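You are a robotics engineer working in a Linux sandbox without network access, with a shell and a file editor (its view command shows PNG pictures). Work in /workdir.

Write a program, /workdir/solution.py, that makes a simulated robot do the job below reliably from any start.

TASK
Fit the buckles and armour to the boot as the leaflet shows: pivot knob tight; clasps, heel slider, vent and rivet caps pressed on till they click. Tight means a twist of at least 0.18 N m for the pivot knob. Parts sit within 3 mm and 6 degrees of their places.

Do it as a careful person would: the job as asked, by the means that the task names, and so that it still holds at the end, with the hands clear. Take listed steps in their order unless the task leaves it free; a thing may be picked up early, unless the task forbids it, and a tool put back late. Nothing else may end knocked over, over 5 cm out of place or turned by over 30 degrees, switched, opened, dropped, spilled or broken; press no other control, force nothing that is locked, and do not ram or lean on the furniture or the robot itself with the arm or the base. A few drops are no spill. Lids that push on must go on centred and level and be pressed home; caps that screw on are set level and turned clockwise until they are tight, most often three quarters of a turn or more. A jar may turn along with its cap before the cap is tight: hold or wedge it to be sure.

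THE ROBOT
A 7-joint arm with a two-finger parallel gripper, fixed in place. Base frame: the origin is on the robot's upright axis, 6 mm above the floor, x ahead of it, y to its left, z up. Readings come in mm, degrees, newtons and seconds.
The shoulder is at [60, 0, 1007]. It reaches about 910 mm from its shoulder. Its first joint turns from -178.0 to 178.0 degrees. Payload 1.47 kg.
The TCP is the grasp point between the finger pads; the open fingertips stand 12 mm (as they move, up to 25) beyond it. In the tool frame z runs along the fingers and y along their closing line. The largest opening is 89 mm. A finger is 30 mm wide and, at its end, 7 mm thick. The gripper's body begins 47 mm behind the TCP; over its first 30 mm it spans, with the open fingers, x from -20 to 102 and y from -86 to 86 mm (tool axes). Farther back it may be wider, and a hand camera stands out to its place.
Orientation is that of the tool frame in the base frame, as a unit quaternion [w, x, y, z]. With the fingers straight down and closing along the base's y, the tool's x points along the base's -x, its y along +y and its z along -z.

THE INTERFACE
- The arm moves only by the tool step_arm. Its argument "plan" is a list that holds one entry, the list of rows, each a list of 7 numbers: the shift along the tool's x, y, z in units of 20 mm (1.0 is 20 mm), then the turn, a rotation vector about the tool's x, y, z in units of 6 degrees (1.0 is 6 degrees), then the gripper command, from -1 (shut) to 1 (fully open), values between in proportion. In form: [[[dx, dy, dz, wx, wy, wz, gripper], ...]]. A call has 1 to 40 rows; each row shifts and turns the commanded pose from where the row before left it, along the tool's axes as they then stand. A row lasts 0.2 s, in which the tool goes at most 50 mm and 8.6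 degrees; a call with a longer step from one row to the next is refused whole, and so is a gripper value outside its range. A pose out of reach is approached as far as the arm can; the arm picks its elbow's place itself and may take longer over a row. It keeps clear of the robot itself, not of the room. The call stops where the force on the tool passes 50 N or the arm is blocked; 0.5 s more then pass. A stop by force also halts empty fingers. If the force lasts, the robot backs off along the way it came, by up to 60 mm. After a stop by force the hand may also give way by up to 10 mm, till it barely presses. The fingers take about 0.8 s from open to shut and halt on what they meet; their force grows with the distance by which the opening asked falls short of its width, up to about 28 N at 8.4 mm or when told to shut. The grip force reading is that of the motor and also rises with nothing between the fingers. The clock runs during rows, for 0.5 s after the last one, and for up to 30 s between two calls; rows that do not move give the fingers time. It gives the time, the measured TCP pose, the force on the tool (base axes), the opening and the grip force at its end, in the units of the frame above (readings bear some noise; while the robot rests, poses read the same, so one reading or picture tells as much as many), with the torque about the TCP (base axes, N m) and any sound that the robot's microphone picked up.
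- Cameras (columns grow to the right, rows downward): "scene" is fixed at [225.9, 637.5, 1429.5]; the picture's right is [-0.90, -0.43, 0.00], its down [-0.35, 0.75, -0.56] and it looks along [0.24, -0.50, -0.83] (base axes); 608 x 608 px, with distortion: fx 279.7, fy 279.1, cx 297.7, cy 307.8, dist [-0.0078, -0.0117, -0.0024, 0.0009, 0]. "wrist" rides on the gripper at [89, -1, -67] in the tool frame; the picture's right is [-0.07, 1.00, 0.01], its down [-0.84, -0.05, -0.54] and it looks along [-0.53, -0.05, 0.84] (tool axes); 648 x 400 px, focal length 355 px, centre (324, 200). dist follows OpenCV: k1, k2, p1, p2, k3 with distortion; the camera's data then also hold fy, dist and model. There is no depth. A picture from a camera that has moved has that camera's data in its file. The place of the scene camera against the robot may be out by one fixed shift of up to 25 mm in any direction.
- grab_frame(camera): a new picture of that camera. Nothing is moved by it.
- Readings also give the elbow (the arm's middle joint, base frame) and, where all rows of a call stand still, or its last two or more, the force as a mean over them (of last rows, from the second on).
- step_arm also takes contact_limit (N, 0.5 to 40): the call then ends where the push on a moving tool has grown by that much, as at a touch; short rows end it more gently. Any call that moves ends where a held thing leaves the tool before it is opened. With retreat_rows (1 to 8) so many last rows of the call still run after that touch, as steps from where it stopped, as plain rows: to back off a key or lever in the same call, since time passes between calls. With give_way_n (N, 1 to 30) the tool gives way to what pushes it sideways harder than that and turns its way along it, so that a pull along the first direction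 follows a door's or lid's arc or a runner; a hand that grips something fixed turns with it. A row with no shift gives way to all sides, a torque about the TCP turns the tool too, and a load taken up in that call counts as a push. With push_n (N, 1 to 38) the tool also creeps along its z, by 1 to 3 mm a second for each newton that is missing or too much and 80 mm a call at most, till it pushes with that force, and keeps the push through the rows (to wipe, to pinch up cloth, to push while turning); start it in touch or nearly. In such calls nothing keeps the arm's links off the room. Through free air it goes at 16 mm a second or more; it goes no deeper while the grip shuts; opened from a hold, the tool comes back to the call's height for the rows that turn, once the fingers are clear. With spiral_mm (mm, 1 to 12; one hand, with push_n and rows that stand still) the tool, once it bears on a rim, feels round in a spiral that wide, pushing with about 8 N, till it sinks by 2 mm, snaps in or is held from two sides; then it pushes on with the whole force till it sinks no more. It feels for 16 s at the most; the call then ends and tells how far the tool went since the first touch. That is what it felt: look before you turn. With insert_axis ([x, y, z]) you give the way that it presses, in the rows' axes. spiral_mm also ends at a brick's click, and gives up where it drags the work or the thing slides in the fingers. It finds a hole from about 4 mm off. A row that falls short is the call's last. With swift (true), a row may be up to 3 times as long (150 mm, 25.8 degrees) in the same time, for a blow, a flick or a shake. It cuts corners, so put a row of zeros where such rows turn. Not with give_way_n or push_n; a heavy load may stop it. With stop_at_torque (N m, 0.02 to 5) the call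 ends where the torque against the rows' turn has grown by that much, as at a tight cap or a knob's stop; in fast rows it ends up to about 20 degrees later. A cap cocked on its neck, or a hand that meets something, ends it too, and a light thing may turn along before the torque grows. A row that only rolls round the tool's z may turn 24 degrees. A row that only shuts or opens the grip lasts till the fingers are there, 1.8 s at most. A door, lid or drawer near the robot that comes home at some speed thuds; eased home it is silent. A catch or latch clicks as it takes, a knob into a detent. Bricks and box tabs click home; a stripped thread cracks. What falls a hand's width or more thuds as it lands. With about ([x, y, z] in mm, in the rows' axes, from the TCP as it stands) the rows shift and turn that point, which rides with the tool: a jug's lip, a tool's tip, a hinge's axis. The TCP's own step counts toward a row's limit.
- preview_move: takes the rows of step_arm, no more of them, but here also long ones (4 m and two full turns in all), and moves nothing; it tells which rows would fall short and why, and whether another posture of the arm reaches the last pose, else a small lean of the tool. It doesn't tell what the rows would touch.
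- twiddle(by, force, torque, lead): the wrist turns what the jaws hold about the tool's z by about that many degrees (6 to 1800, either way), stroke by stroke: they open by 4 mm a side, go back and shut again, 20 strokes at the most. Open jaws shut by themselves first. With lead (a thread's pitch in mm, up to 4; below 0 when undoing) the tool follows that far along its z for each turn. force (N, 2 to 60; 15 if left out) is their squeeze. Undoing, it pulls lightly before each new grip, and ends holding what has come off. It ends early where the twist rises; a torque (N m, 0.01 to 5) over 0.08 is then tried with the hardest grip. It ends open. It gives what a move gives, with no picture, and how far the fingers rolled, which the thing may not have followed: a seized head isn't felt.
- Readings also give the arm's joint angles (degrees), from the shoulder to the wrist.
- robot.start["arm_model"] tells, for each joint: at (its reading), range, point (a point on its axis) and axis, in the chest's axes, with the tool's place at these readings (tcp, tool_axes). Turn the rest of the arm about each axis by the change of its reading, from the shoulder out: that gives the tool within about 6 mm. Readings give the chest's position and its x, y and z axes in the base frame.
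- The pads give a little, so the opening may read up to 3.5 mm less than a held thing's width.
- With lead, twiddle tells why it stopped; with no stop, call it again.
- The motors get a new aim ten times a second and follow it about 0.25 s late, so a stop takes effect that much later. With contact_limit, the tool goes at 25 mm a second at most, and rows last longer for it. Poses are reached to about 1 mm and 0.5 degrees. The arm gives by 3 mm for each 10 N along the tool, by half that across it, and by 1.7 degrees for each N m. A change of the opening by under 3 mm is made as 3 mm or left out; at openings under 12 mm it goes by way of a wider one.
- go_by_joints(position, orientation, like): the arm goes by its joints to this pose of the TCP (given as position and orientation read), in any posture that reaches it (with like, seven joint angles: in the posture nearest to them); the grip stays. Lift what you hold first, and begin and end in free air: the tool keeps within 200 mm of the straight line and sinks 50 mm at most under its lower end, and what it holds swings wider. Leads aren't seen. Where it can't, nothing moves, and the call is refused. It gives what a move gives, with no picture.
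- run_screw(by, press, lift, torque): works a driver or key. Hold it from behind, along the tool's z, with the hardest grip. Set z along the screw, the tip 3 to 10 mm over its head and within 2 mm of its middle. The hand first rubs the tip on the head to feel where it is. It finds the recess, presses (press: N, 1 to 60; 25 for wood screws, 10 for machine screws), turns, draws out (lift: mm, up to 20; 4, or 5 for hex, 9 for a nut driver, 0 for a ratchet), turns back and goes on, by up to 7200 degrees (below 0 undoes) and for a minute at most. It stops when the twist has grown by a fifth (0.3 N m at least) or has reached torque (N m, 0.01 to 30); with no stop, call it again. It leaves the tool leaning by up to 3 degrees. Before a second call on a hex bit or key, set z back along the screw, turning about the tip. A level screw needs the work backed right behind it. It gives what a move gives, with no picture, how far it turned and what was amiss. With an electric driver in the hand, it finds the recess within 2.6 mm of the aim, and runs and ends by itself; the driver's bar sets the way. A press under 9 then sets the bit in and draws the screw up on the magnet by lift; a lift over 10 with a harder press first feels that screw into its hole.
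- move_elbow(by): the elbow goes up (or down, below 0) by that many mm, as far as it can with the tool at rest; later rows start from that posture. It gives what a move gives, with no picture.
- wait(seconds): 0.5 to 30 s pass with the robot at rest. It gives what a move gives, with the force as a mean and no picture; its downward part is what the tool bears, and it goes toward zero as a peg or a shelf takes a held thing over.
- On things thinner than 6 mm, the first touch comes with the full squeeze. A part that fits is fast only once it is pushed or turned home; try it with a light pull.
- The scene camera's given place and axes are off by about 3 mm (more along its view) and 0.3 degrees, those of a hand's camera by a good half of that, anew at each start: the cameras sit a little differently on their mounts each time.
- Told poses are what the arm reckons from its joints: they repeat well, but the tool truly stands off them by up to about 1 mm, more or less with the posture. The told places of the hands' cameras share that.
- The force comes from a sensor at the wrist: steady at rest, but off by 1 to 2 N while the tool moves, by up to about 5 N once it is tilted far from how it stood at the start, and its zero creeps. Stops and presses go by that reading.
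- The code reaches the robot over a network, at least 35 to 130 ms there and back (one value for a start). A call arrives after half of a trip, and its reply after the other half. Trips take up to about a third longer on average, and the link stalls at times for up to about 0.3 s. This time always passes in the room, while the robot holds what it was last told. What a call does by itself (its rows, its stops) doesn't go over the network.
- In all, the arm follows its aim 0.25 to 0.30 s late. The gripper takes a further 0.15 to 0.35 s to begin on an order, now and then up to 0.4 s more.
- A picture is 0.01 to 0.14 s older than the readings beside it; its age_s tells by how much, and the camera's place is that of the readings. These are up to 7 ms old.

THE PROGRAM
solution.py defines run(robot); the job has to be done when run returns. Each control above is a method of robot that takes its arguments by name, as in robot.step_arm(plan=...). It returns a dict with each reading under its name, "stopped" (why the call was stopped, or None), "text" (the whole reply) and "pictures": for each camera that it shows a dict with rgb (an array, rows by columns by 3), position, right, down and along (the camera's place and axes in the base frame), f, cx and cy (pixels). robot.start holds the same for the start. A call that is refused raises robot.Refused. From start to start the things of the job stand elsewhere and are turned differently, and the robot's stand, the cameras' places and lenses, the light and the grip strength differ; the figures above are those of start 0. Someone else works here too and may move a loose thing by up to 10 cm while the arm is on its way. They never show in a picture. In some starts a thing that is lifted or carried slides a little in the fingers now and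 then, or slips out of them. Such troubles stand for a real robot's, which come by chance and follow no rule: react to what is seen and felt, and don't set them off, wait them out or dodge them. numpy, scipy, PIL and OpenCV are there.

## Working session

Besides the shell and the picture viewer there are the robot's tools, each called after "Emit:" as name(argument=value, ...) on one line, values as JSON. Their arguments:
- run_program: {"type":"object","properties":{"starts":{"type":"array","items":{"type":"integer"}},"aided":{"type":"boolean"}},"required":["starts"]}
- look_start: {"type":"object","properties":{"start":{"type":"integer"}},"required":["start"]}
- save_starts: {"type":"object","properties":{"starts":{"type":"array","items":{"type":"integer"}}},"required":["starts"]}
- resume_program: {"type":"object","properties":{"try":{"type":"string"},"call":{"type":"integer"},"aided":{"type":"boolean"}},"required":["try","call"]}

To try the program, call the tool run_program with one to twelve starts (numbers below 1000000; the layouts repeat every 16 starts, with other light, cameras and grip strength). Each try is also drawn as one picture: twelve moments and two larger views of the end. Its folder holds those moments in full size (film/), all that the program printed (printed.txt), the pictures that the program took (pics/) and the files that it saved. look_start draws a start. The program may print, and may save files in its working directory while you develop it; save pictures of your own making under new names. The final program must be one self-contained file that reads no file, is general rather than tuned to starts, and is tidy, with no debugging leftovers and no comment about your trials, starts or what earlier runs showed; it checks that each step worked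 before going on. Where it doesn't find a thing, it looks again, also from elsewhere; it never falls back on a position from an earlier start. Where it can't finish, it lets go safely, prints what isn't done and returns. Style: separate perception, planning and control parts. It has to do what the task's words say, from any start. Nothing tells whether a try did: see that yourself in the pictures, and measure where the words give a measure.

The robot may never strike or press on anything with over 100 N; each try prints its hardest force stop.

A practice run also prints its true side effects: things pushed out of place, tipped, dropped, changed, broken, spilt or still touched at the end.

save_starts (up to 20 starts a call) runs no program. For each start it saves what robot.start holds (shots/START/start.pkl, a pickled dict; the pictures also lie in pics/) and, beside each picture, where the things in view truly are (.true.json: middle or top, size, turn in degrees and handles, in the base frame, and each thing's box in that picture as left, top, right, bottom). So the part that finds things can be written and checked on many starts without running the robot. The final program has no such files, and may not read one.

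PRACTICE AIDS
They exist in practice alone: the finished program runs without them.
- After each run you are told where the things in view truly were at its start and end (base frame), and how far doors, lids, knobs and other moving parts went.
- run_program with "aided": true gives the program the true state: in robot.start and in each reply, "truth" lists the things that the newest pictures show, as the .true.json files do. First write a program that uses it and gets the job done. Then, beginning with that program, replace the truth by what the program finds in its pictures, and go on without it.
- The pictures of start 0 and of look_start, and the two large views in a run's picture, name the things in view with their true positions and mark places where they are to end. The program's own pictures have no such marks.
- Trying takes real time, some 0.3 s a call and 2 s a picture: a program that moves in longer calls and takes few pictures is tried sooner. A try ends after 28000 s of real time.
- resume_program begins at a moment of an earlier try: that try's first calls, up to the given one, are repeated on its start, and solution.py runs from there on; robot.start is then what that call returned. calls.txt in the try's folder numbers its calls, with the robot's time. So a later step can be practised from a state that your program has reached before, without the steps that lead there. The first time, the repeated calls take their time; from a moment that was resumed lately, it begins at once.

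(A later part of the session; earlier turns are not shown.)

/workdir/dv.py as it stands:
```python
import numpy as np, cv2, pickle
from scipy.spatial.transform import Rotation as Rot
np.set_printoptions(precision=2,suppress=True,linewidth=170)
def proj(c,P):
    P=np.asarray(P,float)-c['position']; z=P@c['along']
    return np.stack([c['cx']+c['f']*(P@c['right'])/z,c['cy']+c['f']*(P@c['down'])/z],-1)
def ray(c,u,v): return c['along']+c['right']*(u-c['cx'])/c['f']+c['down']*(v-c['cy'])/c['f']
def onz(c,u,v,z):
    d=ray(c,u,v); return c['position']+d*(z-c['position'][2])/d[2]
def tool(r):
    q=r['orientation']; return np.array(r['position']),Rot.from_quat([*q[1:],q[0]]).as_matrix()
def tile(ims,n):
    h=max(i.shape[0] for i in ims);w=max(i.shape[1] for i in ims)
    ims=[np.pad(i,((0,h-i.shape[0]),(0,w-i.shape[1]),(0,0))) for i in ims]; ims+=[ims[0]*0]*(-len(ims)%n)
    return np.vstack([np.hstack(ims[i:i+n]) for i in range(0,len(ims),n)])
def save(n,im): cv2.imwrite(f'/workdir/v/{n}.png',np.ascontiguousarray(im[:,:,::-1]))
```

View /workdir/v/a.png

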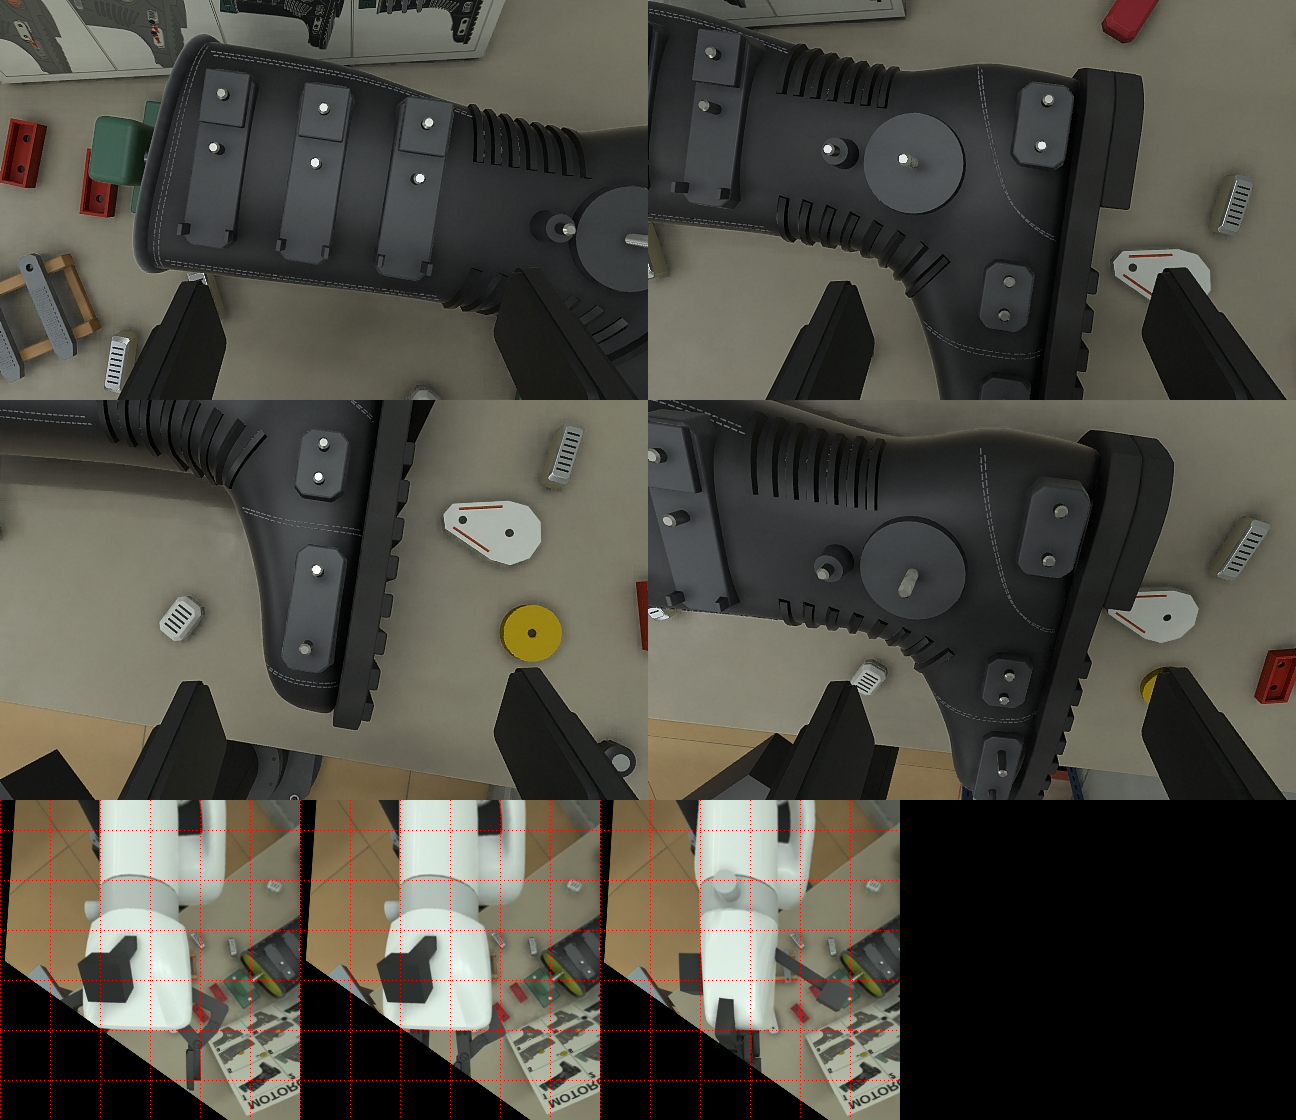

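```bash
cd /workdir; cat > t1.py <<'E'
from dv import *
import json
from scipy.optimize import least_squares, linprog
S={}
for i in range(16):
    for t in json.load(open(f'shots/{i}/pics/000_scene.true.json'))['things']: S.setdefault(t['name'],{})[i]=t['size']
A=np.array([[S[n][i] for n in S] for i in range(16)]).reshape(16,-1)
u,s,vt=np.linalg.svd(A,full_matrices=False); sc=u[:,0]*s[0]; d=vt[0]; k=100/d[1]; d=d*k; sc=sc/k
print(sc.round(3).tolist(), np.abs(A-np.outer(sc,d)).max(0).reshape(-1,3).max(1))
for n,x in zip(S,d.reshape(-1,3)): print(n,x)
L=pickle.load(open('runs/004_start0/log.pkl','rb'))
init={6:[(222,94),(214,147),(323,108),(315,163),(428,123),(420,178)],10:[(179,149),(255,159),(400,100),(394,146),(361,282),(356,315)],14:[(316,170),(304,249)]}
V=[l['pic'] for l in L[6:18]]
G=[cv2.GaussianBlur(v['rgb'].mean(2).astype('f4'),(0,0),2.5) for v in V]
P=[]
for k,pp in init.items():
    for p in pp:
        zs=np.arange(820,900,.25); X=np.array([onz(L[k]['pic'],*p,z) for z in zs]); s=0
        for v,g in zip(V,G):
            uv=proj(v,X).astype('f4'); s=s+cv2.remap(g,uv[None,:,0],uv[None,:,1],1,borderValue=60)[0]
        P.append(X[s.argmax()])
P=np.array(P); np.save('P0.npy',P)
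ey=(P[0]-P[1]+P[2]-P[3]+P[4]-P[5]+P[8]-P[9]+P[10]-P[11]+P[12]-P[13])*[1,1,0]; ey/=np.linalg.norm(ey); ex=np.cross(ey,[0,0,1])
print(np.degrees(np.arctan2(ex[1],ex[0])),P[7])
print((P-[*P[7,:2],734])@np.array([ex,ey,[0,0,1]]).T/sc[0])
ims=[]
for v in V:
    for p in proj(v,P):
        if 15<p[0]<633 and 15<p[1]<270: ims.append(cv2.resize(cv2.getRectSubPix(v['rgb'],(25,25),tuple(map(float,p))),None,fx=4,fy=4,interpolation=cv2.INTER_CUBIC))
save('a',tile(ims[:60],12))
E
python3 t1.py
```

```text
Traceback (most recent call last):
  File "/workdir/t1.py", line 7, in <module>
    A=np.array([[S[n][i] for n in S] for i in range(16)]).reshape(16,-1)
                 ~~~~^^^
KeyError: 0
```

View /workdir/v/a.png

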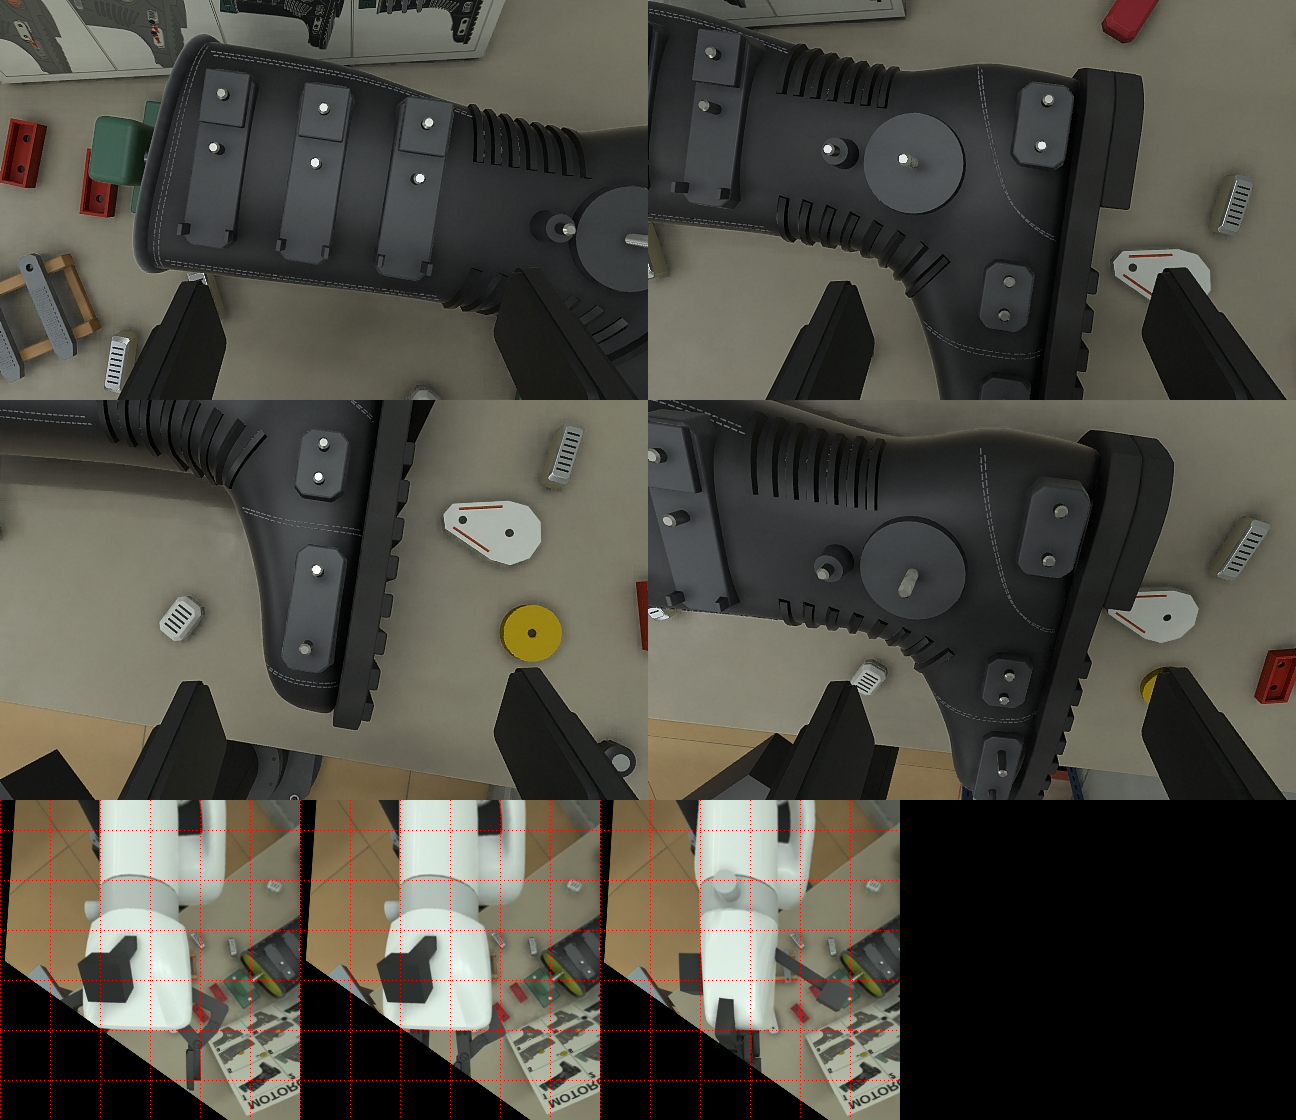

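```bash
cd /workdir; sed -i 's/^A=np.array/print({n:len(S[n]) for n in S}); S={n:S[n] for n in S if len(S[n])==16}\nA=np.array/' t1.py; python3 t1.py
```

```text
{'ratchet strap': 16, 'buckle frame': 16, 'ankle pad': 16, 'ankle guard': 16, 'toe slider': 16, 'buckle clasp': 16, 'pivot knob': 16, 'heel slider': 16, 'air vent': 16, 'rivet cap': 14, 'strap rest': 2}
[0.941, 0.928, 0.919, 0.948, 0.959, 0.997, 0.971, 1.008, 1.043, 0.929, 0.971, 1.051, 0.997, 0.972, 0.944, 0.912] [0.58 0.54 0.46 0.56 0.51 0.54 0.48 0.53 0.52]
ratchet strap [ 18.46 100.     5.16]
buckle frame [25.82 59.72 11.3 ]
ankle pad [49.45 49.45  8.39]
ankle guard [86.38 52.94  9.36]
toe slider [27.82 74.18 11.3 ]
buckle clasp [17.43 51.45 16.46]
pivot knob [27.82 27.82 14.4 ]
heel slider [30.86 47.45 14.14]
air vent [26.79 39.12 13.05]
-45.7166972480589 [536.18 304.4  867.75]
[[-222.34   45.48  133.63]
 [-221.83   16.43  136.02]
 [-166.87   44.46  136.82]
 [-166.73   15.28  138.94]
 [-112.39   43.53  138.68]
 [-112.35   15.17  139.21]
 [ -39.69   -0.13  143.72]
 [   0.      0.    142.13]
 [  71.18   42.05  132.83]
 [  71.08   16.97  134.96]
 [  63.74  -57.64  133.36]
 [  63.57  -76.04  132.57]
 [  69.8  -127.59  144.52]
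 [  69.37 -168.18  145.58]]
```

View /workdir/v/a.png

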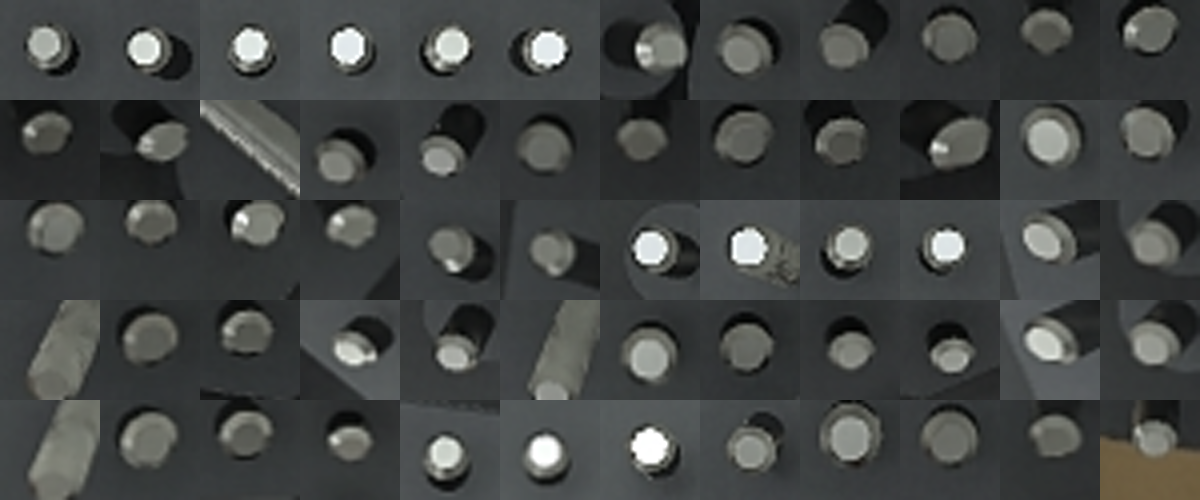

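```bash
cd /workdir; mkdir -p src; cat > src/a_head.py <<'E'
"""Fits the buckles and the armour to the motorcycle boot, in the leaflet's order.

Lengths are in mm, angles in degrees and forces in newtons. The file has five parts:
geometry, the shapes of the kit and the hand, perception, planning and control.
"""
from dataclasses import dataclass, field, replace
from functools import cached_property
from itertools import combinations, product

import cv2
import numpy as np
from scipy.optimize import least_squares
from scipy.spatial import cKDTree
from scipy.spatial.transform import Rotation

# ======================================================================================
# Geometry
# ======================================================================================

UP = np.array([0.0, 0.0, 1.0])
FLAT = np.array([1.0, 1.0, 0.0])


def norm(v):
    return np.linalg.norm(v, axis=-1)


def unit(v):
    return v / np.maximum(norm(v), 1e-9)[..., None]


def wrap(angle, period=360.0):
    return (angle + period / 2) % period - period / 2


def heading(angle):
    return np.array([np.cos(np.radians(angle)), np.sin(np.radians(angle)), 0.0])


def bearing(v):
    return float(np.degrees(np.arctan2(v[1], v[0])))


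def turn(x=0.0, y=0.0, z=0.0):
    """The matrix of a rotation vector."""
    return Rotation.from_rotvec([x, y, z], degrees=True).as_matrix()


def turn_vector(matrix):
    return Rotation.from_matrix(matrix).as_rotvec(degrees=True)


def at_height(xy, z):
    xy = np.asarray(xy, float)[..., :2]
    return np.concatenate([xy, np.full(xy.shape[:-1] + (1,), float(z))], -1)


def grid(*axes):
    """All combinations of the given values, one a row."""
    return np.stack(np.meshgrid(*axes, indexing="ij"), -1).reshape(-1, len(axes)).astype(float)


def span(reach, step):
    """Steps to both sides of zero."""
    count = int(reach / step + 1e-6)
    return np.arange(-count, count + 1) * float(step)


class Pose:
    """A frame: its origin p and the matrix R, whose columns are its axes."""

    def __init__(self, p=(0.0, 0.0, 0.0), R=None):
        self.p = np.array(p, float)
        self.R = np.eye(3) if R is None else np.array(R, float)

    def __call__(self, points):
        return np.asarray(points, float) @ self.R.T + self.p

    def __matmul__(self, other):
        return Pose(self(other.p), self.R @ other.R)

    def inverse(self):
        return Pose(-self.p @ self.R, self.R.T)

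    def shifted(self, by):
        return Pose(self.p + by, self.R)

    def lifted(self, by):
        return self.shifted(by * UP)

    def at_height(self, z):
        return Pose(at_height(self.p, z), self.R)

    def angle_to(self, other):
        return float(norm(turn_vector(self.R.T @ other.R)))

    @property
    def yaw(self):
        return bearing(self.R[:, 0])


def level(point, yaw=0.0):
    return Pose(point, turn(z=yaw))


def small_move(six):
    return Pose(six[:3], turn(*six[3:]))


def hand_axes(yaw, tilt=0.0):
    """Fingers down, the camera's side towards yaw, the fingers swung that way by tilt."""
    return turn(z=yaw) @ np.diag([1.0, -1.0, -1.0]) @ turn(y=tilt)


E
cat > src/c1_view.py <<'E'
# ======================================================================================
# Perception: pictures
# ======================================================================================


def sample(image, pixels):
    """The image's values at any array of pixel places, zero outside it."""
    flat = np.clip(pixels.reshape(-1, 2), -100, 4000).astype(np.float32)
    count = len(flat)
    rows = np.pad(flat, ((0, 512 - count % 512), (0, 0))).reshape(-1, 512, 2)
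    values = cv2.remap(image, rows, None, cv2.INTER_LINEAR)
    values = values.reshape((-1,) + image.shape[2:])[:count]
    return values.reshape(pixels.shape[:-1] + image.shape[2:])


def blur(image, sigma):
    return cv2.GaussianBlur(image, (0, 0), sigma)


def slopes(image):
    return (cv2.Scharr(image, cv2.CV_32F, 1, 0, scale=1 / 32),
            cv2.Scharr(image, cv2.CV_32F, 0, 1, scale=1 / 32))


def peaks(score, apart, least, most):
    """Rows and columns of the highest local maxima."""
    top = cv2.dilate(score, np.ones((2 * apart + 1,) * 2, np.uint8))
    rows, columns = np.nonzero((score >= top) & (score > least))
    order = np.argsort(-score[rows, columns])[:most]
    return rows[order], columns[order]


def told_camera(picture):
    axes = np.column_stack([picture["right"], picture["down"], picture["along"]])
    return Pose(picture["position"], Rotation.from_matrix(axes).as_matrix())


class View:
    """A picture with its camera and, for the wrist camera, the hand's pose and opening."""

    def __init__(self, picture, tool=None, opening=None, correction=Pose()):
        self.rgb = np.asarray(picture["rgb"], np.float32)
        self.focal = float(picture["f"])
        self.middle = np.array([picture["cx"], picture["cy"]], float)
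        self.told = told_camera(picture)
        self.camera = self.told @ correction
        self.tool, self.opening = tool, opening
        self._gradients = {}

    def project(self, points):
        local = (points - self.camera.p) @ self.camera.R
        return self.middle + self.focal * local[..., :2] / np.maximum(local[..., 2:], 1.0)

    def rays(self, pixels):
        return at_height((pixels - self.middle) / self.focal, 1.0) @ self.camera.R.T

    def on_plane(self, pixels, z):
        rays = self.rays(pixels)
        return self.camera.p + rays * (z - self.camera.p[2]) / np.minimum(rays[..., 2:], -0.05)

    def pixel_size(self, point):
        return float((point - self.camera.p) @ self.camera.R[:, 2]) / self.focal

    @cached_property
    def tone(self):
        """Logarithmic colours, in which a contrast is the same in light and in shade."""
        return np.log(self.rgb + 20.0)

    def gradient(self, sigma):
        if sigma not in self._gradients:
            self._gradients[sigma] = slopes(blur(self.tone, sigma))
        return self._gradients[sigma]

    @cached_property
    def clear(self):
        """One where the picture shows the room, zero at its rim and on the fingers."""
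        mask = np.zeros(self.rgb.shape[:2], np.float32)
        mask[3:-3, 3:-3] = 1.0
        if self.tool is not None:
            for corners in finger_outlines(self.opening):
                hull = cv2.convexHull(self.project(self.tool(corners)).astype(np.float32))
                cv2.fillConvexPoly(mask, np.round(hull).astype(np.int32), 0.0)
        return mask

    def sees(self, points):
        return sample(self.clear, self.project(points)) > 0.99

    def plan(self, z, centre=None, reach=420.0, step=1.0):
        """The picture as seen from straight above on a level plane: places, tones, validity."""
        rows, columns = self.rgb.shape[:2]
        if centre is None:
            centre = self.on_plane(self.middle, z)
        corners = self.on_plane(grid([0, columns], [0, rows]), z)
        low = np.maximum(corners.min(0), centre - reach)
        high = np.maximum(np.minimum(corners.max(0), centre + reach), low + 8 * step)
        xs, ys = (np.arange(low[i], high[i], step) for i in (0, 1))
        places = at_height(np.stack(np.meshgrid(xs, ys), -1), z)
        pixels = self.project(places)
        smooth = blur(self.tone, np.clip(0.4 * step / max(self.pixel_size(centre), 0.1), 0.3, 3))
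        return places, sample(smooth, pixels), sample(self.clear, pixels) > 0.99


E
cat > src/c2_boot.py <<'E'
# ======================================================================================
# Perception: the boot
# ======================================================================================


def dark_places(scene):
    """Where the fixed camera shows something large and dark within reach, best first."""
    z = SHOULDER[2] - 190.0
    axis = span(1000, 10)
    places = at_height(np.stack(np.meshgrid(axis, axis), -1) + SHOULDER[:2], z)
    seen = scene.sees(places)
    bright = sample(scene.rgb, scene.project(places)).max(-1)
    if not seen.any():
        return []
    dark = (seen & (bright < 0.5 * np.median(bright[seen]))).astype(np.float32)
    distance = norm((places - SHOULDER) * FLAT)
    score = (blur(dark, 6) - blur(dark, 18)) * ((distance > 400) & (distance < 780))
    return list(places[peaks(score, 20, 0.1, 4)])


def bright_dots(view, z):
    """Places on a level plane of small bright spots with dark surroundings."""
    places, tone, valid = view.plan(z)
    grey = tone.mean(-1)
    gx, gy = slopes(blur(grey, 2.0))
    (xx, xy), yy = slopes(gx), slopes(gy)[1]
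    roundness = -(xx + yy) / 2 - np.hypot((xx - yy) / 2, xy)
    valid = cv2.erode(valid.astype(np.uint8), np.ones((9, 9), np.uint8)) > 0
    if not valid.any():
        return np.zeros((0, 3))
    around = cv2.morphologyEx(blur(grey, 1.0), cv2.MORPH_OPEN, np.ones((11, 11), np.uint8))
    dark = cv2.dilate(around, np.ones((9, 9), np.uint8)) < np.percentile(grey[valid], 85) - 0.2
    return places[peaks(roundness * (dark & valid), 5, 0.006, 60)]


def match_pins(view, z):
    """Recognises the boot by its pattern of pins; gives their pixels by pin number."""
    dots = bright_dots(view, z)
    if len(dots) < 7:
        return {}
    seen, model = dots[:, :2] @ [1, 1j], PINS[:, :2] @ [1, 1j]
    tree = cKDTree(dots[:, :2])
    first, second = np.nonzero(~np.eye(len(seen), dtype=bool))
    best, best_score = {}, 5.5
    for i, j in combinations(range(len(model)), 2):
        if abs(model[j] - model[i]) < 100:
            continue
        factor = (seen[second] - seen[first]) / (model[j] - model[i])
        keep = (abs(factor) > 0.75) & (abs(factor) < 1.3)
        if not keep.any():
            continue
        placed = seen[first[keep], None] + factor[keep, None] * (model - model[i])
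        miss, index = tree.query(np.stack([placed.real, placed.imag], -1))
        score = np.clip(1 - (miss / 6.0) ** 2, 0, None).sum(1)
        k = score.argmax()
        if score[k] > best_score:
            best_score = score[k]
            best = {int(n): view.project(dots[index[k, n]]) for n in np.nonzero(miss[k] < 6)[0]}
    return best


def measure_pin(view, top, scale, reach):
    """The pixel of a pin's top near where it is expected, or None.

    A head with free shades on its flat, its bevel and its shank is slid over the picture.
    """
    size = view.pixel_size(top)
    around = top + grid([-5, 5], [-5, 5], [0])
    if size <= 0 or not view.sees(around).all():
        return None
    middle = view.project(top)
    pixels = middle + grid(*[span(6 * scale / size, 1)] * 2)
    flat, bevel = (view.on_plane(pixels, top[2] - d)[:, :2] - top[:2] for d in (0, PIN_BEVEL * scale))
    keep = norm(bevel) < PIN_RADIUS * scale + max(1.3, 2.5 * size)
    pixels, flat, bevel = pixels[keep], flat[keep], bevel[keep]
    run = bevel - flat
    depth = np.clip(-(bevel * run).sum(1) / np.maximum((run * run).sum(1), 1e-9), 0, 5)

    def within(offsets, radius):
        return 0.5 + 0.5 * np.tanh((radius * scale - norm(offsets)) / (0.8 * size))

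    on_flat = within(flat, PIN_FLAT)
    on_head = np.maximum(on_flat, within(bevel, PIN_RADIUS))
    on_shank = np.maximum(within(bevel + depth[:, None] * run, PIN_RADIUS) - on_head, 0)
    angle = np.arctan2(flat[:, 1], flat[:, 0])
    waves = [np.ones(len(angle))] + [f(k * angle) for k in (1, 2) for f in (np.cos, np.sin)]
    shades = [waves[0], on_flat, on_shank + 1e-6] + [(on_head - on_flat) * w for w in waves]
    basis = np.linalg.qr(np.column_stack(shades))[0]
    grey = blur(view.tone.mean(-1), 0.5)
    shift = np.zeros(2)
    for limit, step in ((reach / size, 0.6), (0.6, 0.1)):
        shifts = shift + grid(*[span(limit, step)] * 2)
        patches = sample(grey, pixels + shifts[:, None]).astype(float)
        patches -= patches.mean(1, keepdims=True)
        contrast = patches @ on_flat / on_flat.sum()
        explained = ((patches @ basis) ** 2).sum(1) / ((patches ** 2).sum(1) + 0.002 * len(pixels))
        explained *= contrast > 0.08
        shift = shifts[explained.argmax()]
    return middle + shift if explained.max() > 0.7 else None


@dataclass
class Boot:
    """The boot's frame and the size of the whole kit against its drawing."""

    pose: Pose
    scale: float

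    def place(self, points):
        return self.pose(np.asarray(points, float) * self.scale)

    @property
    def pins(self):
        return self.place(PINS)

    @property
    def table(self):
        return float(self.pose.p[2])

    def measure(self, view, reach, numbers=range(len(PINS))):
        found = {n: measure_pin(view, self.pins[n], self.scale, reach) for n in numbers}
        return {n: pixel for n, pixel in found.items() if pixel is not None}


def rough_boot(view, pins, z):
    """The boot from one picture, were its pins at the height z."""
    numbers = list(pins)
    seen = view.on_plane(np.array(list(pins.values())), z)[:, :2] @ [1, 1j]
    model = np.column_stack([PINS[numbers, :2] @ [1, 1j], np.ones(len(numbers))])
    factor, origin = np.linalg.lstsq(model, seen, rcond=None)[0]
    foot = z - abs(factor) * PINS[numbers, 2].mean()
    return Boot(level([origin.real, origin.imag, foot], np.angle(factor, deg=True)), abs(factor))


def adjust_boot(boot, sightings):
    """Fits the boot and the wrist camera's mounting error to pins seen in several views."""
    def unpack(x):
        return Boot(boot.pose @ level(x[:3], x[3]), boot.scale + x[4] / 100), small_move(x[5:11])

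    def misses(x):
        guess, correction = unpack(x)
        found = []
        for (view, pins), sway in zip(sightings, x[11:].reshape(-1, 3)):
            view.camera = (view.told @ correction).shifted(sway)
            found.append(view.project(guess.pins[list(pins)]) - list(pins.values()))
        return np.vstack(found)

    sightings = [(view, pins) for view, pins in sightings if pins]
    spread = np.r_[[200.0] * 5, [1.7] * 3, [0.2] * 3, [0.2] * 3 * len(sightings)]
    fit = least_squares(lambda x: np.r_[misses(x).ravel() / 0.3, x / spread],
                        np.zeros(len(spread)), loss="soft_l1", f_scale=2.0)
    error = float(np.median(norm(misses(fit.x))))
    boot, correction = unpack(fit.x)
    for view, _ in sightings:
        view.camera = view.told @ correction
    return boot, correction, error


E
cat > src/b_shapes.py <<'E'
SHOULDER = np.array([60.0, 0.0, 1007.0])
PIN_RADIUS, PIN_FLAT, PIN_BEVEL = 3.1, 2.1, 1.2
PINS = np.array([[-215.5,43.3,135],[-215.5,15.3,135],[-162,43.3,135],[-162,15.3,135],[-109,43.3,135],[-109,15.3,135],[-38.5,0,139],[0,0,144],[69,41,130],[69,16.5,130],[62,-56,129],[62,-74,129],[67.5,-124,141],[67.5,-163,141]],float)
def fingertip(opening):
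    return 12.0 + np.sqrt(55.0 ** 2 - (opening / 2 - 9.0) ** 2) - 42.0
def finger_outlines(opening):
    tip = fingertip(opening)
    return [grid([-17,17],[s*(opening/2-1),s*(opening/2+12)],[tip+1,tip-70]) for s in (-1,1)]
E
cat > build.py <<'E'
import sys,glob
def build(extra=None,out='solution.py'):
    s=''.join(open(f).read() for f in sorted(glob.glob('/workdir/src/*.py')))
    if extra: s+='\n\n'+open(extra).read()
    open('/workdir/'+out,'w').write(s.rstrip('\n')+'\n')
if __name__=='__main__': build(sys.argv[1] if len(sys.argv)>1 else None); build(None,'sol.py')
E
python3 build.py; cat > t2.py <<'E'
from dv import *
import sol, time
from sol import *
ims=[]
for i in list(range(16))+[16,17,21,32,37,1005]:
    s=pickle.load(open(f'shots/{i}/start.pkl','rb'))
    print(i,[(int(bearing(p-SHOULDER)),int(norm((p-SHOULDER)*FLAT))) for p in dark_places(View(s['pictures']['scene']))],end=' | ')
    print(len(match_pins(View(s['pictures']['wrist'],Pose(*tool(s)),88.8),875)))
L=pickle.load(open('runs/004_start0/log.pkl','rb'))
V=[View(l['pic'],Pose(*tool(l['read'])),88.8) for l in L[:3]+L[6:18]]
M=[match_pins(v,875) for v in V]; print([len(m) for m in M])
b=rough_boot(V[1],M[1],875); print(b.pose.p,b.pose.yaw,b.scale)
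b,c,e=adjust_boot(b,list(zip(V,M))); print(b.pose.p,b.pose.yaw,b.scale,c.p,turn_vector(c.R),e)
E
python3 t2.py
```

```text
0 [(27, 505), (-122, 701), (-58, 776), (-161, 401)] | 7
1 [(46, 551)] | 11
2 [(47, 573)] | 11
3 [(49, 567), (-29, 586)] | 10
4 [(9, 588), (-14, 557), (-71, 401), (61, 420)] | 0
5 [(57, 665)] | 0
6 [(53, 558), (-13, 463)] | 10
7 [(38, 526), (122, 535), (-20, 481)] | 10
8 [(55, 546), (124, 402), (169, 721)] | 0
9 [(164, 747), (-4, 551), (-60, 403), (122, 404)] | 0
10 [(54, 688), (-42, 566), (-165, 734), (124, 424)] | 7
11 [(20, 588)] | 0
12 [(41, 587)] | 11
13 [(30, 497), (94, 401), (-128, 434), (-45, 629)] | 7
14 [(57, 615), (-17, 461)] | 9
15 [(42, 544), (-29, 506), (126, 644), (-71, 401)] | 9
16 [(46, 537)] | 10
17 [(47, 587)] | 6
21 [(50, 554), (-21, 516)] | 0
32 [(-97, 453), (-163, 762), (28, 559), (166, 657)] | 7
37 [(54, 624)] | 0
1005 [(30, 524), (91, 400)] | 14
[0, 11, 6, 8, 8, 7, 6, 7, 0, 8, 7, 0, 0, 9, 0]
[535.55 306.31 750.52] -45.670924734112425 0.9277308802944448
[527.78 283.5  732.13] -45.82929103866705 0.9187345511974385 [ 1.33  9.37 11.7 ] [-2.2   2.59 -0.04] 3.4467918872619108
```

```bash
cd /workdir; cat > t3.py <<'E'
from dv import *
import sol, time
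from sol import *
def freeba(V,b,sway=.3,reach=(3,1.5,1.0),verbose=False):
    P=b.pins.copy()
    for r in reach:
        M=[{n:p for n in range(14) for p in [measure_pin(v,P[n],b.scale,r)] if p is not None} for v in V]
        def res(x):
            Q=P+x[:42].reshape(-1,3); c=small_move(x[42:48]); o=[]
            for v,m,s in zip(V,M,x[48:].reshape(-1,3)):
                v.camera=(v.told@c).shifted(s)
                if m: o.append(v.project(Q[list(m)])-list(m.values()))
            return np.vstack(o)
        sp=np.r_[[10]*42,[1.7]*3,[.2]*3,[sway]*3*len(V)]
        f=least_squares(lambda x:np.r_[res(x).ravel()/.2,x/sp],sp*0,loss='soft_l1',f_scale=2)
        e=norm(res(f.x)); P=P+f.x[:42].reshape(-1,3)
    print(len(e),'res',np.percentile(e,[50,90,100]),'corr',f.x[42:48],'sway',f.x[48:].reshape(-1,3).std(0))
    if verbose: print(f.x[48:].reshape(-1,3))
    return P
if __name__=='__main__':
  L=pickle.load(open('runs/004_start0/log.pkl','rb'))
  for prm in ((3.1,2.1,1.2),(3.1,2.1,1.8),(3.1,2.1,0.9),(3.3,2.2,1.2),(2.9,2.0,1.2),(3.0,2.1,1.5)):
    sol.PIN_RADIUS,sol.PIN_FLAT,sol.PIN_BEVEL=prm
    V=[View(l['pic'],Pose(*tool(l['read'])),88.8) for l in L[6:18]]
    b=Boot(level([536.2,304.4,734],-45.9),.97)
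    P=freeba(V,b)
  print(b.pose.inverse()(P)/.97)
E
time python3 t3.py
```

```text
77 res [0.12 0.3  0.51] corr [-2.35 -1.14  2.57 -0.1  -0.01  0.17] sway [0.12 0.14 0.2 ]
78 res [0.39 1.19 2.59] corr [-2.37 -1.45  2.91 -0.18 -0.03  0.09] sway [0.22 0.17 0.37]
78 res [0.13 0.34 1.76] corr [-2.44 -0.98  2.49 -0.06  0.02  0.18] sway [0.12 0.16 0.21]
79 res [0.27 1.54 2.61] corr [-2.37 -1.06  2.95 -0.02 -0.02  0.13] sway [0.25 0.15 0.34]
78 res [0.13 0.32 1.67] corr [-2.42 -0.76  2.42  0.04  0.    0.14] sway [0.1  0.16 0.19]
77 res [0.12 0.26 1.36] corr [-2.28 -1.01  2.62 -0.04 -0.04  0.14] sway [0.12 0.17 0.18]
[[-217.48   43.88  132.88]
 [-217.76   15.9   132.67]
 [-164.65   43.38  132.93]
 [-164.91   15.41  132.61]
 [-111.8    42.97  132.49]
 [-112.04   14.96  132.48]
 [ -40.24    0.4   138.56]
 [  -0.29   -0.08  145.81]
 [  66.08   41.4   128.63]
 [  65.87   17.44  128.65]
 [  59.26  -55.54  127.48]
 [  59.13  -73.5   127.55]
 [  65.75 -122.56  139.11]
 [  66.03 -162.43  137.32]]
real	0m13.284s
user	0m22.188s
sys	0m0.210s
```

```bash
cd /workdir; python3 - <<'E'
s=open('src/b_shapes.py').read()
import re
s=re.sub(r'PINS = .*','PINS = np.array([[-218,42,132.6],[-218,14,132.6],[-165,42,132.6],[-165,14,132.6],[-112,42,132.6],[-112,14,132.6],[-40,0,138.5],[0,0,145.8],[66,42,128.6],[66,18,128.6],[60,-55,127.5],[60,-73,127.5],[67,-122,138.5],[67,-162,138.5]],float)',s)
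open('src/b_shapes.py','w').write(s)
E
cat > src/d_plan.py <<'E'
def azimuth(point):
    return bearing(point - SHOULDER)


def wrist_setting(pose):
    """The hand's swing from the vertical and its roll, both against the arm's own plane."""
    R = turn(z=-azimuth(pose.p)) @ pose.R
    swing = Rotation.align_vectors([R[:, 2]], [-UP])[0]
    return swing.as_rotvec(degrees=True), bearing(swing.inv().apply(R[:, 0]))


def way_between(start, end, step=40.0):
    """Poses along a straight line, rolling the way that keeps the last joint off its stop."""
    (swing0, roll0), (swing1, roll1) = wrist_setting(start), wrist_setting(end)

    def pose_at(t):
        p = start.p + t * (end.p - start.p)
        swing, roll = swing0 + t * (swing1 - swing0), roll0 + t * (roll1 - roll0)
        return Pose(p, turn(z=azimuth(p)) @ turn(*swing) @ hand_axes(roll))

    angle = norm(swing1 - swing0) + abs(roll1 - roll0 + wrap(azimuth(end.p) - azimuth(start.p)))
    count = int(max(norm(end.p - start.p) / step, angle / 7.5)) + 1
    return [pose_at(t) for t in np.arange(1, count + 1) / count]


def looking_at(point, axes, distance, mount):
    """The hand's pose that has the point in the middle of the wrist camera's picture."""
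    return Pose(point - axes @ mount([0.0, 0.0, distance]), axes)


E
cat > src/e1_arm.py <<'E'
# ======================================================================================
# Control: the arm
# ======================================================================================


class Arm:
    """Moves the hand to poses in the base frame and keeps the latest readings."""

    def __init__(self, robot):
        self.robot = robot
        self.grip = 1.0
        self.correction = Pose()
        self.read(robot.start)
        self.told_mount = self.pose.inverse() @ self.look().told

    @property
    def mount(self):
        return self.told_mount @ self.correction

    def read(self, reply):
        w, x, y, z = reply["orientation"]
        self.pose = Pose(reply["position"], Rotation.from_quat([x, y, z, w]).as_matrix())
        self.opening = float(reply["gripper_width"])
        self.force = np.array(reply["force"], float)
        self.joints = np.array(reply["joint angles"], float)
        self.reply = reply
        return reply

    def look(self):
        picture = self.robot.grab_frame(camera="wrist")["pictures"]["wrist"]
        return View(picture, self.pose, self.opening, self.correction)

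    def rows(self, way):
        rows, here = [], self.pose
        for goal in way:
            count = int(max(norm(goal.p - here.p) / 48.0, here.angle_to(goal) / 8.3)) + 1
            shift, spin = (goal.p - here.p) / count, turn_vector(here.R.T @ goal.R) / count
            for k in range(count):
                axes = here.R @ turn(*(k * spin))
                rows.append([*(shift @ axes / 20.0).tolist(), *(spin / 6.0).tolist(), self.grip])
            here = goal
        return rows

    def follow(self, way, **options):
        """Goes through the poses; tells why it stopped early, or None."""
        rows = self.rows(way)
        for first in range(0, len(rows), 40):
            reply = self.read(self.robot.step_arm(plan=[rows[first:first + 40]], **options))
            if reply["stopped"]:
                return reply["stopped"]
        return None

    def go(self, goal, step=40.0, **options):
        return self.follow(way_between(self.pose, goal, step), **options)

    def go_elbow_up(self, goal):
        """Goes by the joints into the posture that has the elbow over the arm's line."""
        x, y, z, w = Rotation.from_matrix(goal.R).as_quat().tolist()
        like = [azimuth(goal.p), 0.0, 0.0, 110.0, 0.0, 60.0, -wrist_setting(goal)[1]]
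        self.read(self.robot.go_by_joints(position=goal.p.tolist(), orientation=[w, x, y, z], like=like))


E
cat > x_log.py <<'E'
import pickle
LOG=[]
_look=Arm.look
def _l(self,tag=''):
    y=self.robot.grab_frame(camera="wrist")
    LOG.append(dict(tag=tag,pic=y['pictures']['wrist'],truth=y.get('truth'),corr=(self.correction.p,self.correction.R),read={k:v for k,v in self.reply.items() if k not in('pictures','truth','text')}))
    return View(y['pictures']['wrist'], self.pose, self.opening, self.correction)
Arm.look=_l
np.set_printoptions(precision=2,suppress=True,linewidth=170)
E
cp x_log.py x1.py; cat >> x1.py <<'E'
def run(robot):
  try:
    a=Arm(robot); az0=azimuth(a.pose.p); pitch=np.degrees(np.arcsin(-a.mount.R[0,2]))
    a.go_elbow_up(Pose(SHOULDER+420*heading(az0)+30*UP,hand_axes(az0,10)))
    c=[p for p in dark_places(View(robot.start['pictures']['scene'])) if abs(wrap(azimuth(p)-az0))<80][0]
    c=at_height(c,875)
    for k in range(2):
        a.go(looking_at(c-30*heading(azimuth(c)),hand_axes(azimuth(c),pitch),320,a.mount)); v=a.look('find'); m=match_pins(v,875); print('match',len(m))
        if m: break
    b=rough_boot(v,m,875); S=[(v,m)]
    a.go(looking_at(b.place([-20,-70,135]),hand_axes(b.pose.yaw+90,pitch-20),290,a.mount)); v=a.look('find'); m=match_pins(v,875); S.append((v,m))
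    b,c,e=adjust_boot(b,S); print(len(m),b.pose.p,b.pose.yaw,b.scale,e)
    if e>1.5 or not m: return
    S=[]
    for t,yaw,tilt in (([-165,20,133],0,pitch),([-165,20,133],0,0),([-130,20,133],-80,0),([10,0,133],-80,0),([60,-110,133],-80,0),([50,-120,133],0,0),([30,-30,133],0,pitch),([20,0,133],0,0),([20,-20,133],80,0),([-130,20,133],80,0)):
        a.go(looking_at(b.place(t),hand_axes(b.pose.yaw+90+yaw,tilt),190,a.mount)); v=a.look('boot'); S.append((v,b.measure(v,4)))
        if len(S)>1: b,c,e=adjust_boot(b,S); a.correction=c
    print(b.pose.p,b.pose.yaw,b.scale,c.p,turn_vector(c.R),e,a.joints)
    LOG[0]['boot']=(b.pose.p,b.pose.yaw,b.scale)
    a.read(robot.move_elbow(by=200)); print(a.joints); a.look('elbow')
    a.go(a.pose.at_height(b.table+310))
    for x,y in ((-450,0),(-450,-200),(-150,-220),(220,-200),(330,-60),(220,100)):
        t=b.pose([x,y,0]); az=azimuth(t); r=norm((t-SHOULDER)*FLAT)
        a.go(looking_at(t,hand_axes(az,pitch),430,a.mount)); a.look('survey')
    print(a.joints)
  finally: pickle.dump(LOG,open('log.pkl','wb'))
E
python3 build.py x1.py
```

```text
(no output)
```

Emit:
run_program(starts=[5,9], aided=true)

```text
start 5: the program ran to its end; ended at 51 s after 41 calls; force stops 0; side effects: none; picture: runs/005_start5/film.png
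truly, at the start (base frame, mm): ratchet strap middle [58.0, 617.0, 765.0], turned -29.0 degrees; buckle frame middle [260.0, 710.0, 755.0], turned -52.0 degrees; ratchet strap middle [101.0, 593.0, 765.0], turned -29.0 degrees; buckle frame middle [245.0, 487.0, 755.0], turned -85.0 degrees; ratchet strap middle [144.0, 570.0, 765.0], turned -29.0 degrees; buckle frame middle [752.0, 156.0, 755.0], turned 131.0 degrees; ankle pad middle [640.0, 74.0, 754.0], turned -18.0 degrees; ankle guard middle [577.0, 176.0, 754.0], turned -9.0 degrees; toe slider middle [759.0, 49.0, 755.0], turned -40.0 degrees; buckle clasp middle [323.0, 426.0, 758.0], turned -39.0 degrees; buckle clasp middle [358.0, 365.0, 758.0], turned -48.0 degrees; buckle clasp middle [437.0, 326.0, 758.0], turned -42.0 degrees; pivot knob middle [591.0, -2.0, 757.0], turned -30.0 degrees; heel slider middle [670.0, 206.0, 757.0], turned -16.0 degrees; air vent middle [653.0, 3.0, 756.0], turned 144.0 degrees; rivet cap middle [880.0, 220.0, 756.0], turned -17.0 degrees
truly, at the end (base frame, mm): ratchet strap middle [58.0, 617.0, 765.0], turned -29.0 degrees; buckle frame middle [260.0, 710.0, 755.0], turned -52.0 degrees; ratchet strap middle [101.0, 593.0, 765.0], turned -29.0 degrees; buckle frame middle [245.0, 487.0, 755.0], turned -85.0 degrees; ratchet strap middle [144.0, 570.0, 765.0], turned -29.0 degrees; buckle frame middle [752.0, 156.0, 755.0], turned 131.0 degrees; ankle pad middle [640.0, 74.0, 754.0], turned -18.0 degrees; ankle guard middle [577.0, 176.0, 754.0], turned -9.0 degrees; toe slider middle [759.0, 49.0, 755.0], turned -40.0 degrees; buckle clasp middle [323.0, 426.0, 758.0], turned -39.0 degrees; buckle clasp middle [358.0, 365.0, 758.0], turned -48.0 degrees;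 buckle clasp middle [437.0, 326.0, 758.0], turned -42.0 degrees; pivot knob middle [591.0, -2.0, 757.0], turned -30.0 degrees; heel slider middle [670.0, 206.0, 757.0], turned -16.0 degrees; air vent middle [653.0, 3.0, 756.0], turned 144.0 degrees; rivet cap middle [880.0, 220.0, 756.0], turned -17.0 degrees
match 8
14 [540.35 348.73 749.46] -43.86365091305187 1.0271472474052978 0.5317738419675889
[541.08 344.73 750.05] -44.03606417249273 1.0294867671785264 [ 1.8  -1.05 -0.93] [-0.08 -0.05  0.07] 0.2328752749442178 [ 36.8  28.5  16.7  76.8  -8.2  75.9 -72.5]
[ 36.8  28.4  16.8  76.9  -8.1  75.8 -72.5]
[20.9 26.4 -3.1 74.4  2.9 50.3 -3. ]

start 9: the program ran to its end; ended at 52 s after 41 calls; force stops 0; side effects: none; picture: runs/005_start9/film.png
truly, at the start (base frame, mm): ratchet strap middle [453.0, 265.0, 749.0], turned -58.0 degrees; buckle frame middle [597.0, 349.0, 739.0], turned -87.0 degrees; ratchet strap middle [479.0, 224.0, 749.0], turned -58.0 degrees; buckle frame middle [654.0, 218.0, 739.0], turned -74.0 degrees; ratchet strap middle [505.0, 182.0, 749.0], turned -58.0 degrees; buckle frame middle [646.0, 172.0, 739.0], turned -82.0 degrees; ankle pad middle [422.0, -358.0, 738.0], turned -61.0 degrees; ankle guard middle [498.0, -408.0, 738.0], turned -110.0 degrees; toe slider middle [477.0, -500.0, 739.0], turned -100.0 degrees; buckle clasp middle [482.0, 27.0, 741.0], turned -71.0 degrees; buckle clasp middle [409.0, -96.0, 741.0], turned -97.0 degrees; buckle clasp middle [388.0, -61.0, 741.0], turned -83.0 degrees; pivot knob middle [344.0, -456.0, 740.0], turned -57.0 degrees; heel slider middle [743.0, -368.0, 740.0], turned -78.0 degrees; air vent middle [675.0, -370.0, 740.0], turned -67.0 degrees; rivet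 cap middle [511.0, -592.0, 739.0], turned -79.0 degrees
truly, at the end (base frame, mm): ratchet strap middle [453.0, 265.0, 749.0], turned -58.0 degrees; buckle frame middle [597.0, 349.0, 739.0], turned -87.0 degrees; ratchet strap middle [479.0, 224.0, 749.0], turned -58.0 degrees; buckle frame middle [654.0, 218.0, 739.0], turned -74.0 degrees; ratchet strap middle [505.0, 182.0, 749.0], turned -58.0 degrees; ankle pad middle [422.0, -358.0, 738.0], turned -61.0 degrees; ankle guard middle [498.0, -408.0, 738.0], turned -110.0 degrees; toe slider middle [477.0, -500.0, 739.0], turned -100.0 degrees; buckle clasp middle [482.0, 27.0, 741.0], turned -71.0 degrees; buckle clasp middle [409.0, -96.0, 741.0], turned -97.0 degrees; buckle clasp middle [388.0, -61.0, 741.0], turned -83.0 degrees; pivot knob middle [344.0, -456.0, 740.0], turned -57.0 degrees; heel slider middle [743.0, -368.0, 740.0], turned -78.0 degrees; air vent middle [675.0, -370.0, 740.0], turned -67.0 degrees; rivet cap middle [511.0, -592.0, 739.0], turned -79.0 degrees; rivet cap middle [598.0, -536.0, 739.0], turned -87.0 degrees
match 12
14 [ 591.2  -201.84  734.22] -94.3035543098129 0.9553222798315566 0.5219113076494482
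[ 589.13 -202.35  733.7 ] -94.36664664783687 0.9564340018765596 [-0.25  0.92  0.53] [-0.1  -0.17  0.05] 0.28070793076276246 [-30.2  18.9  27.4  96.2  -9.4  67.4 -75.9]
[-30.2  18.9  27.5  96.2  -9.4  67.4 -75.9]
[-22.4  25.5 -14.1  79.5   7.   45.8  -1.8]
```

```bash
cd /workdir; sed -i 's/^def run(robot):/def print(*a): pass\ndef run(robot):/' x1.py; python3 build.py x1.py
```

```text
(no output)
```

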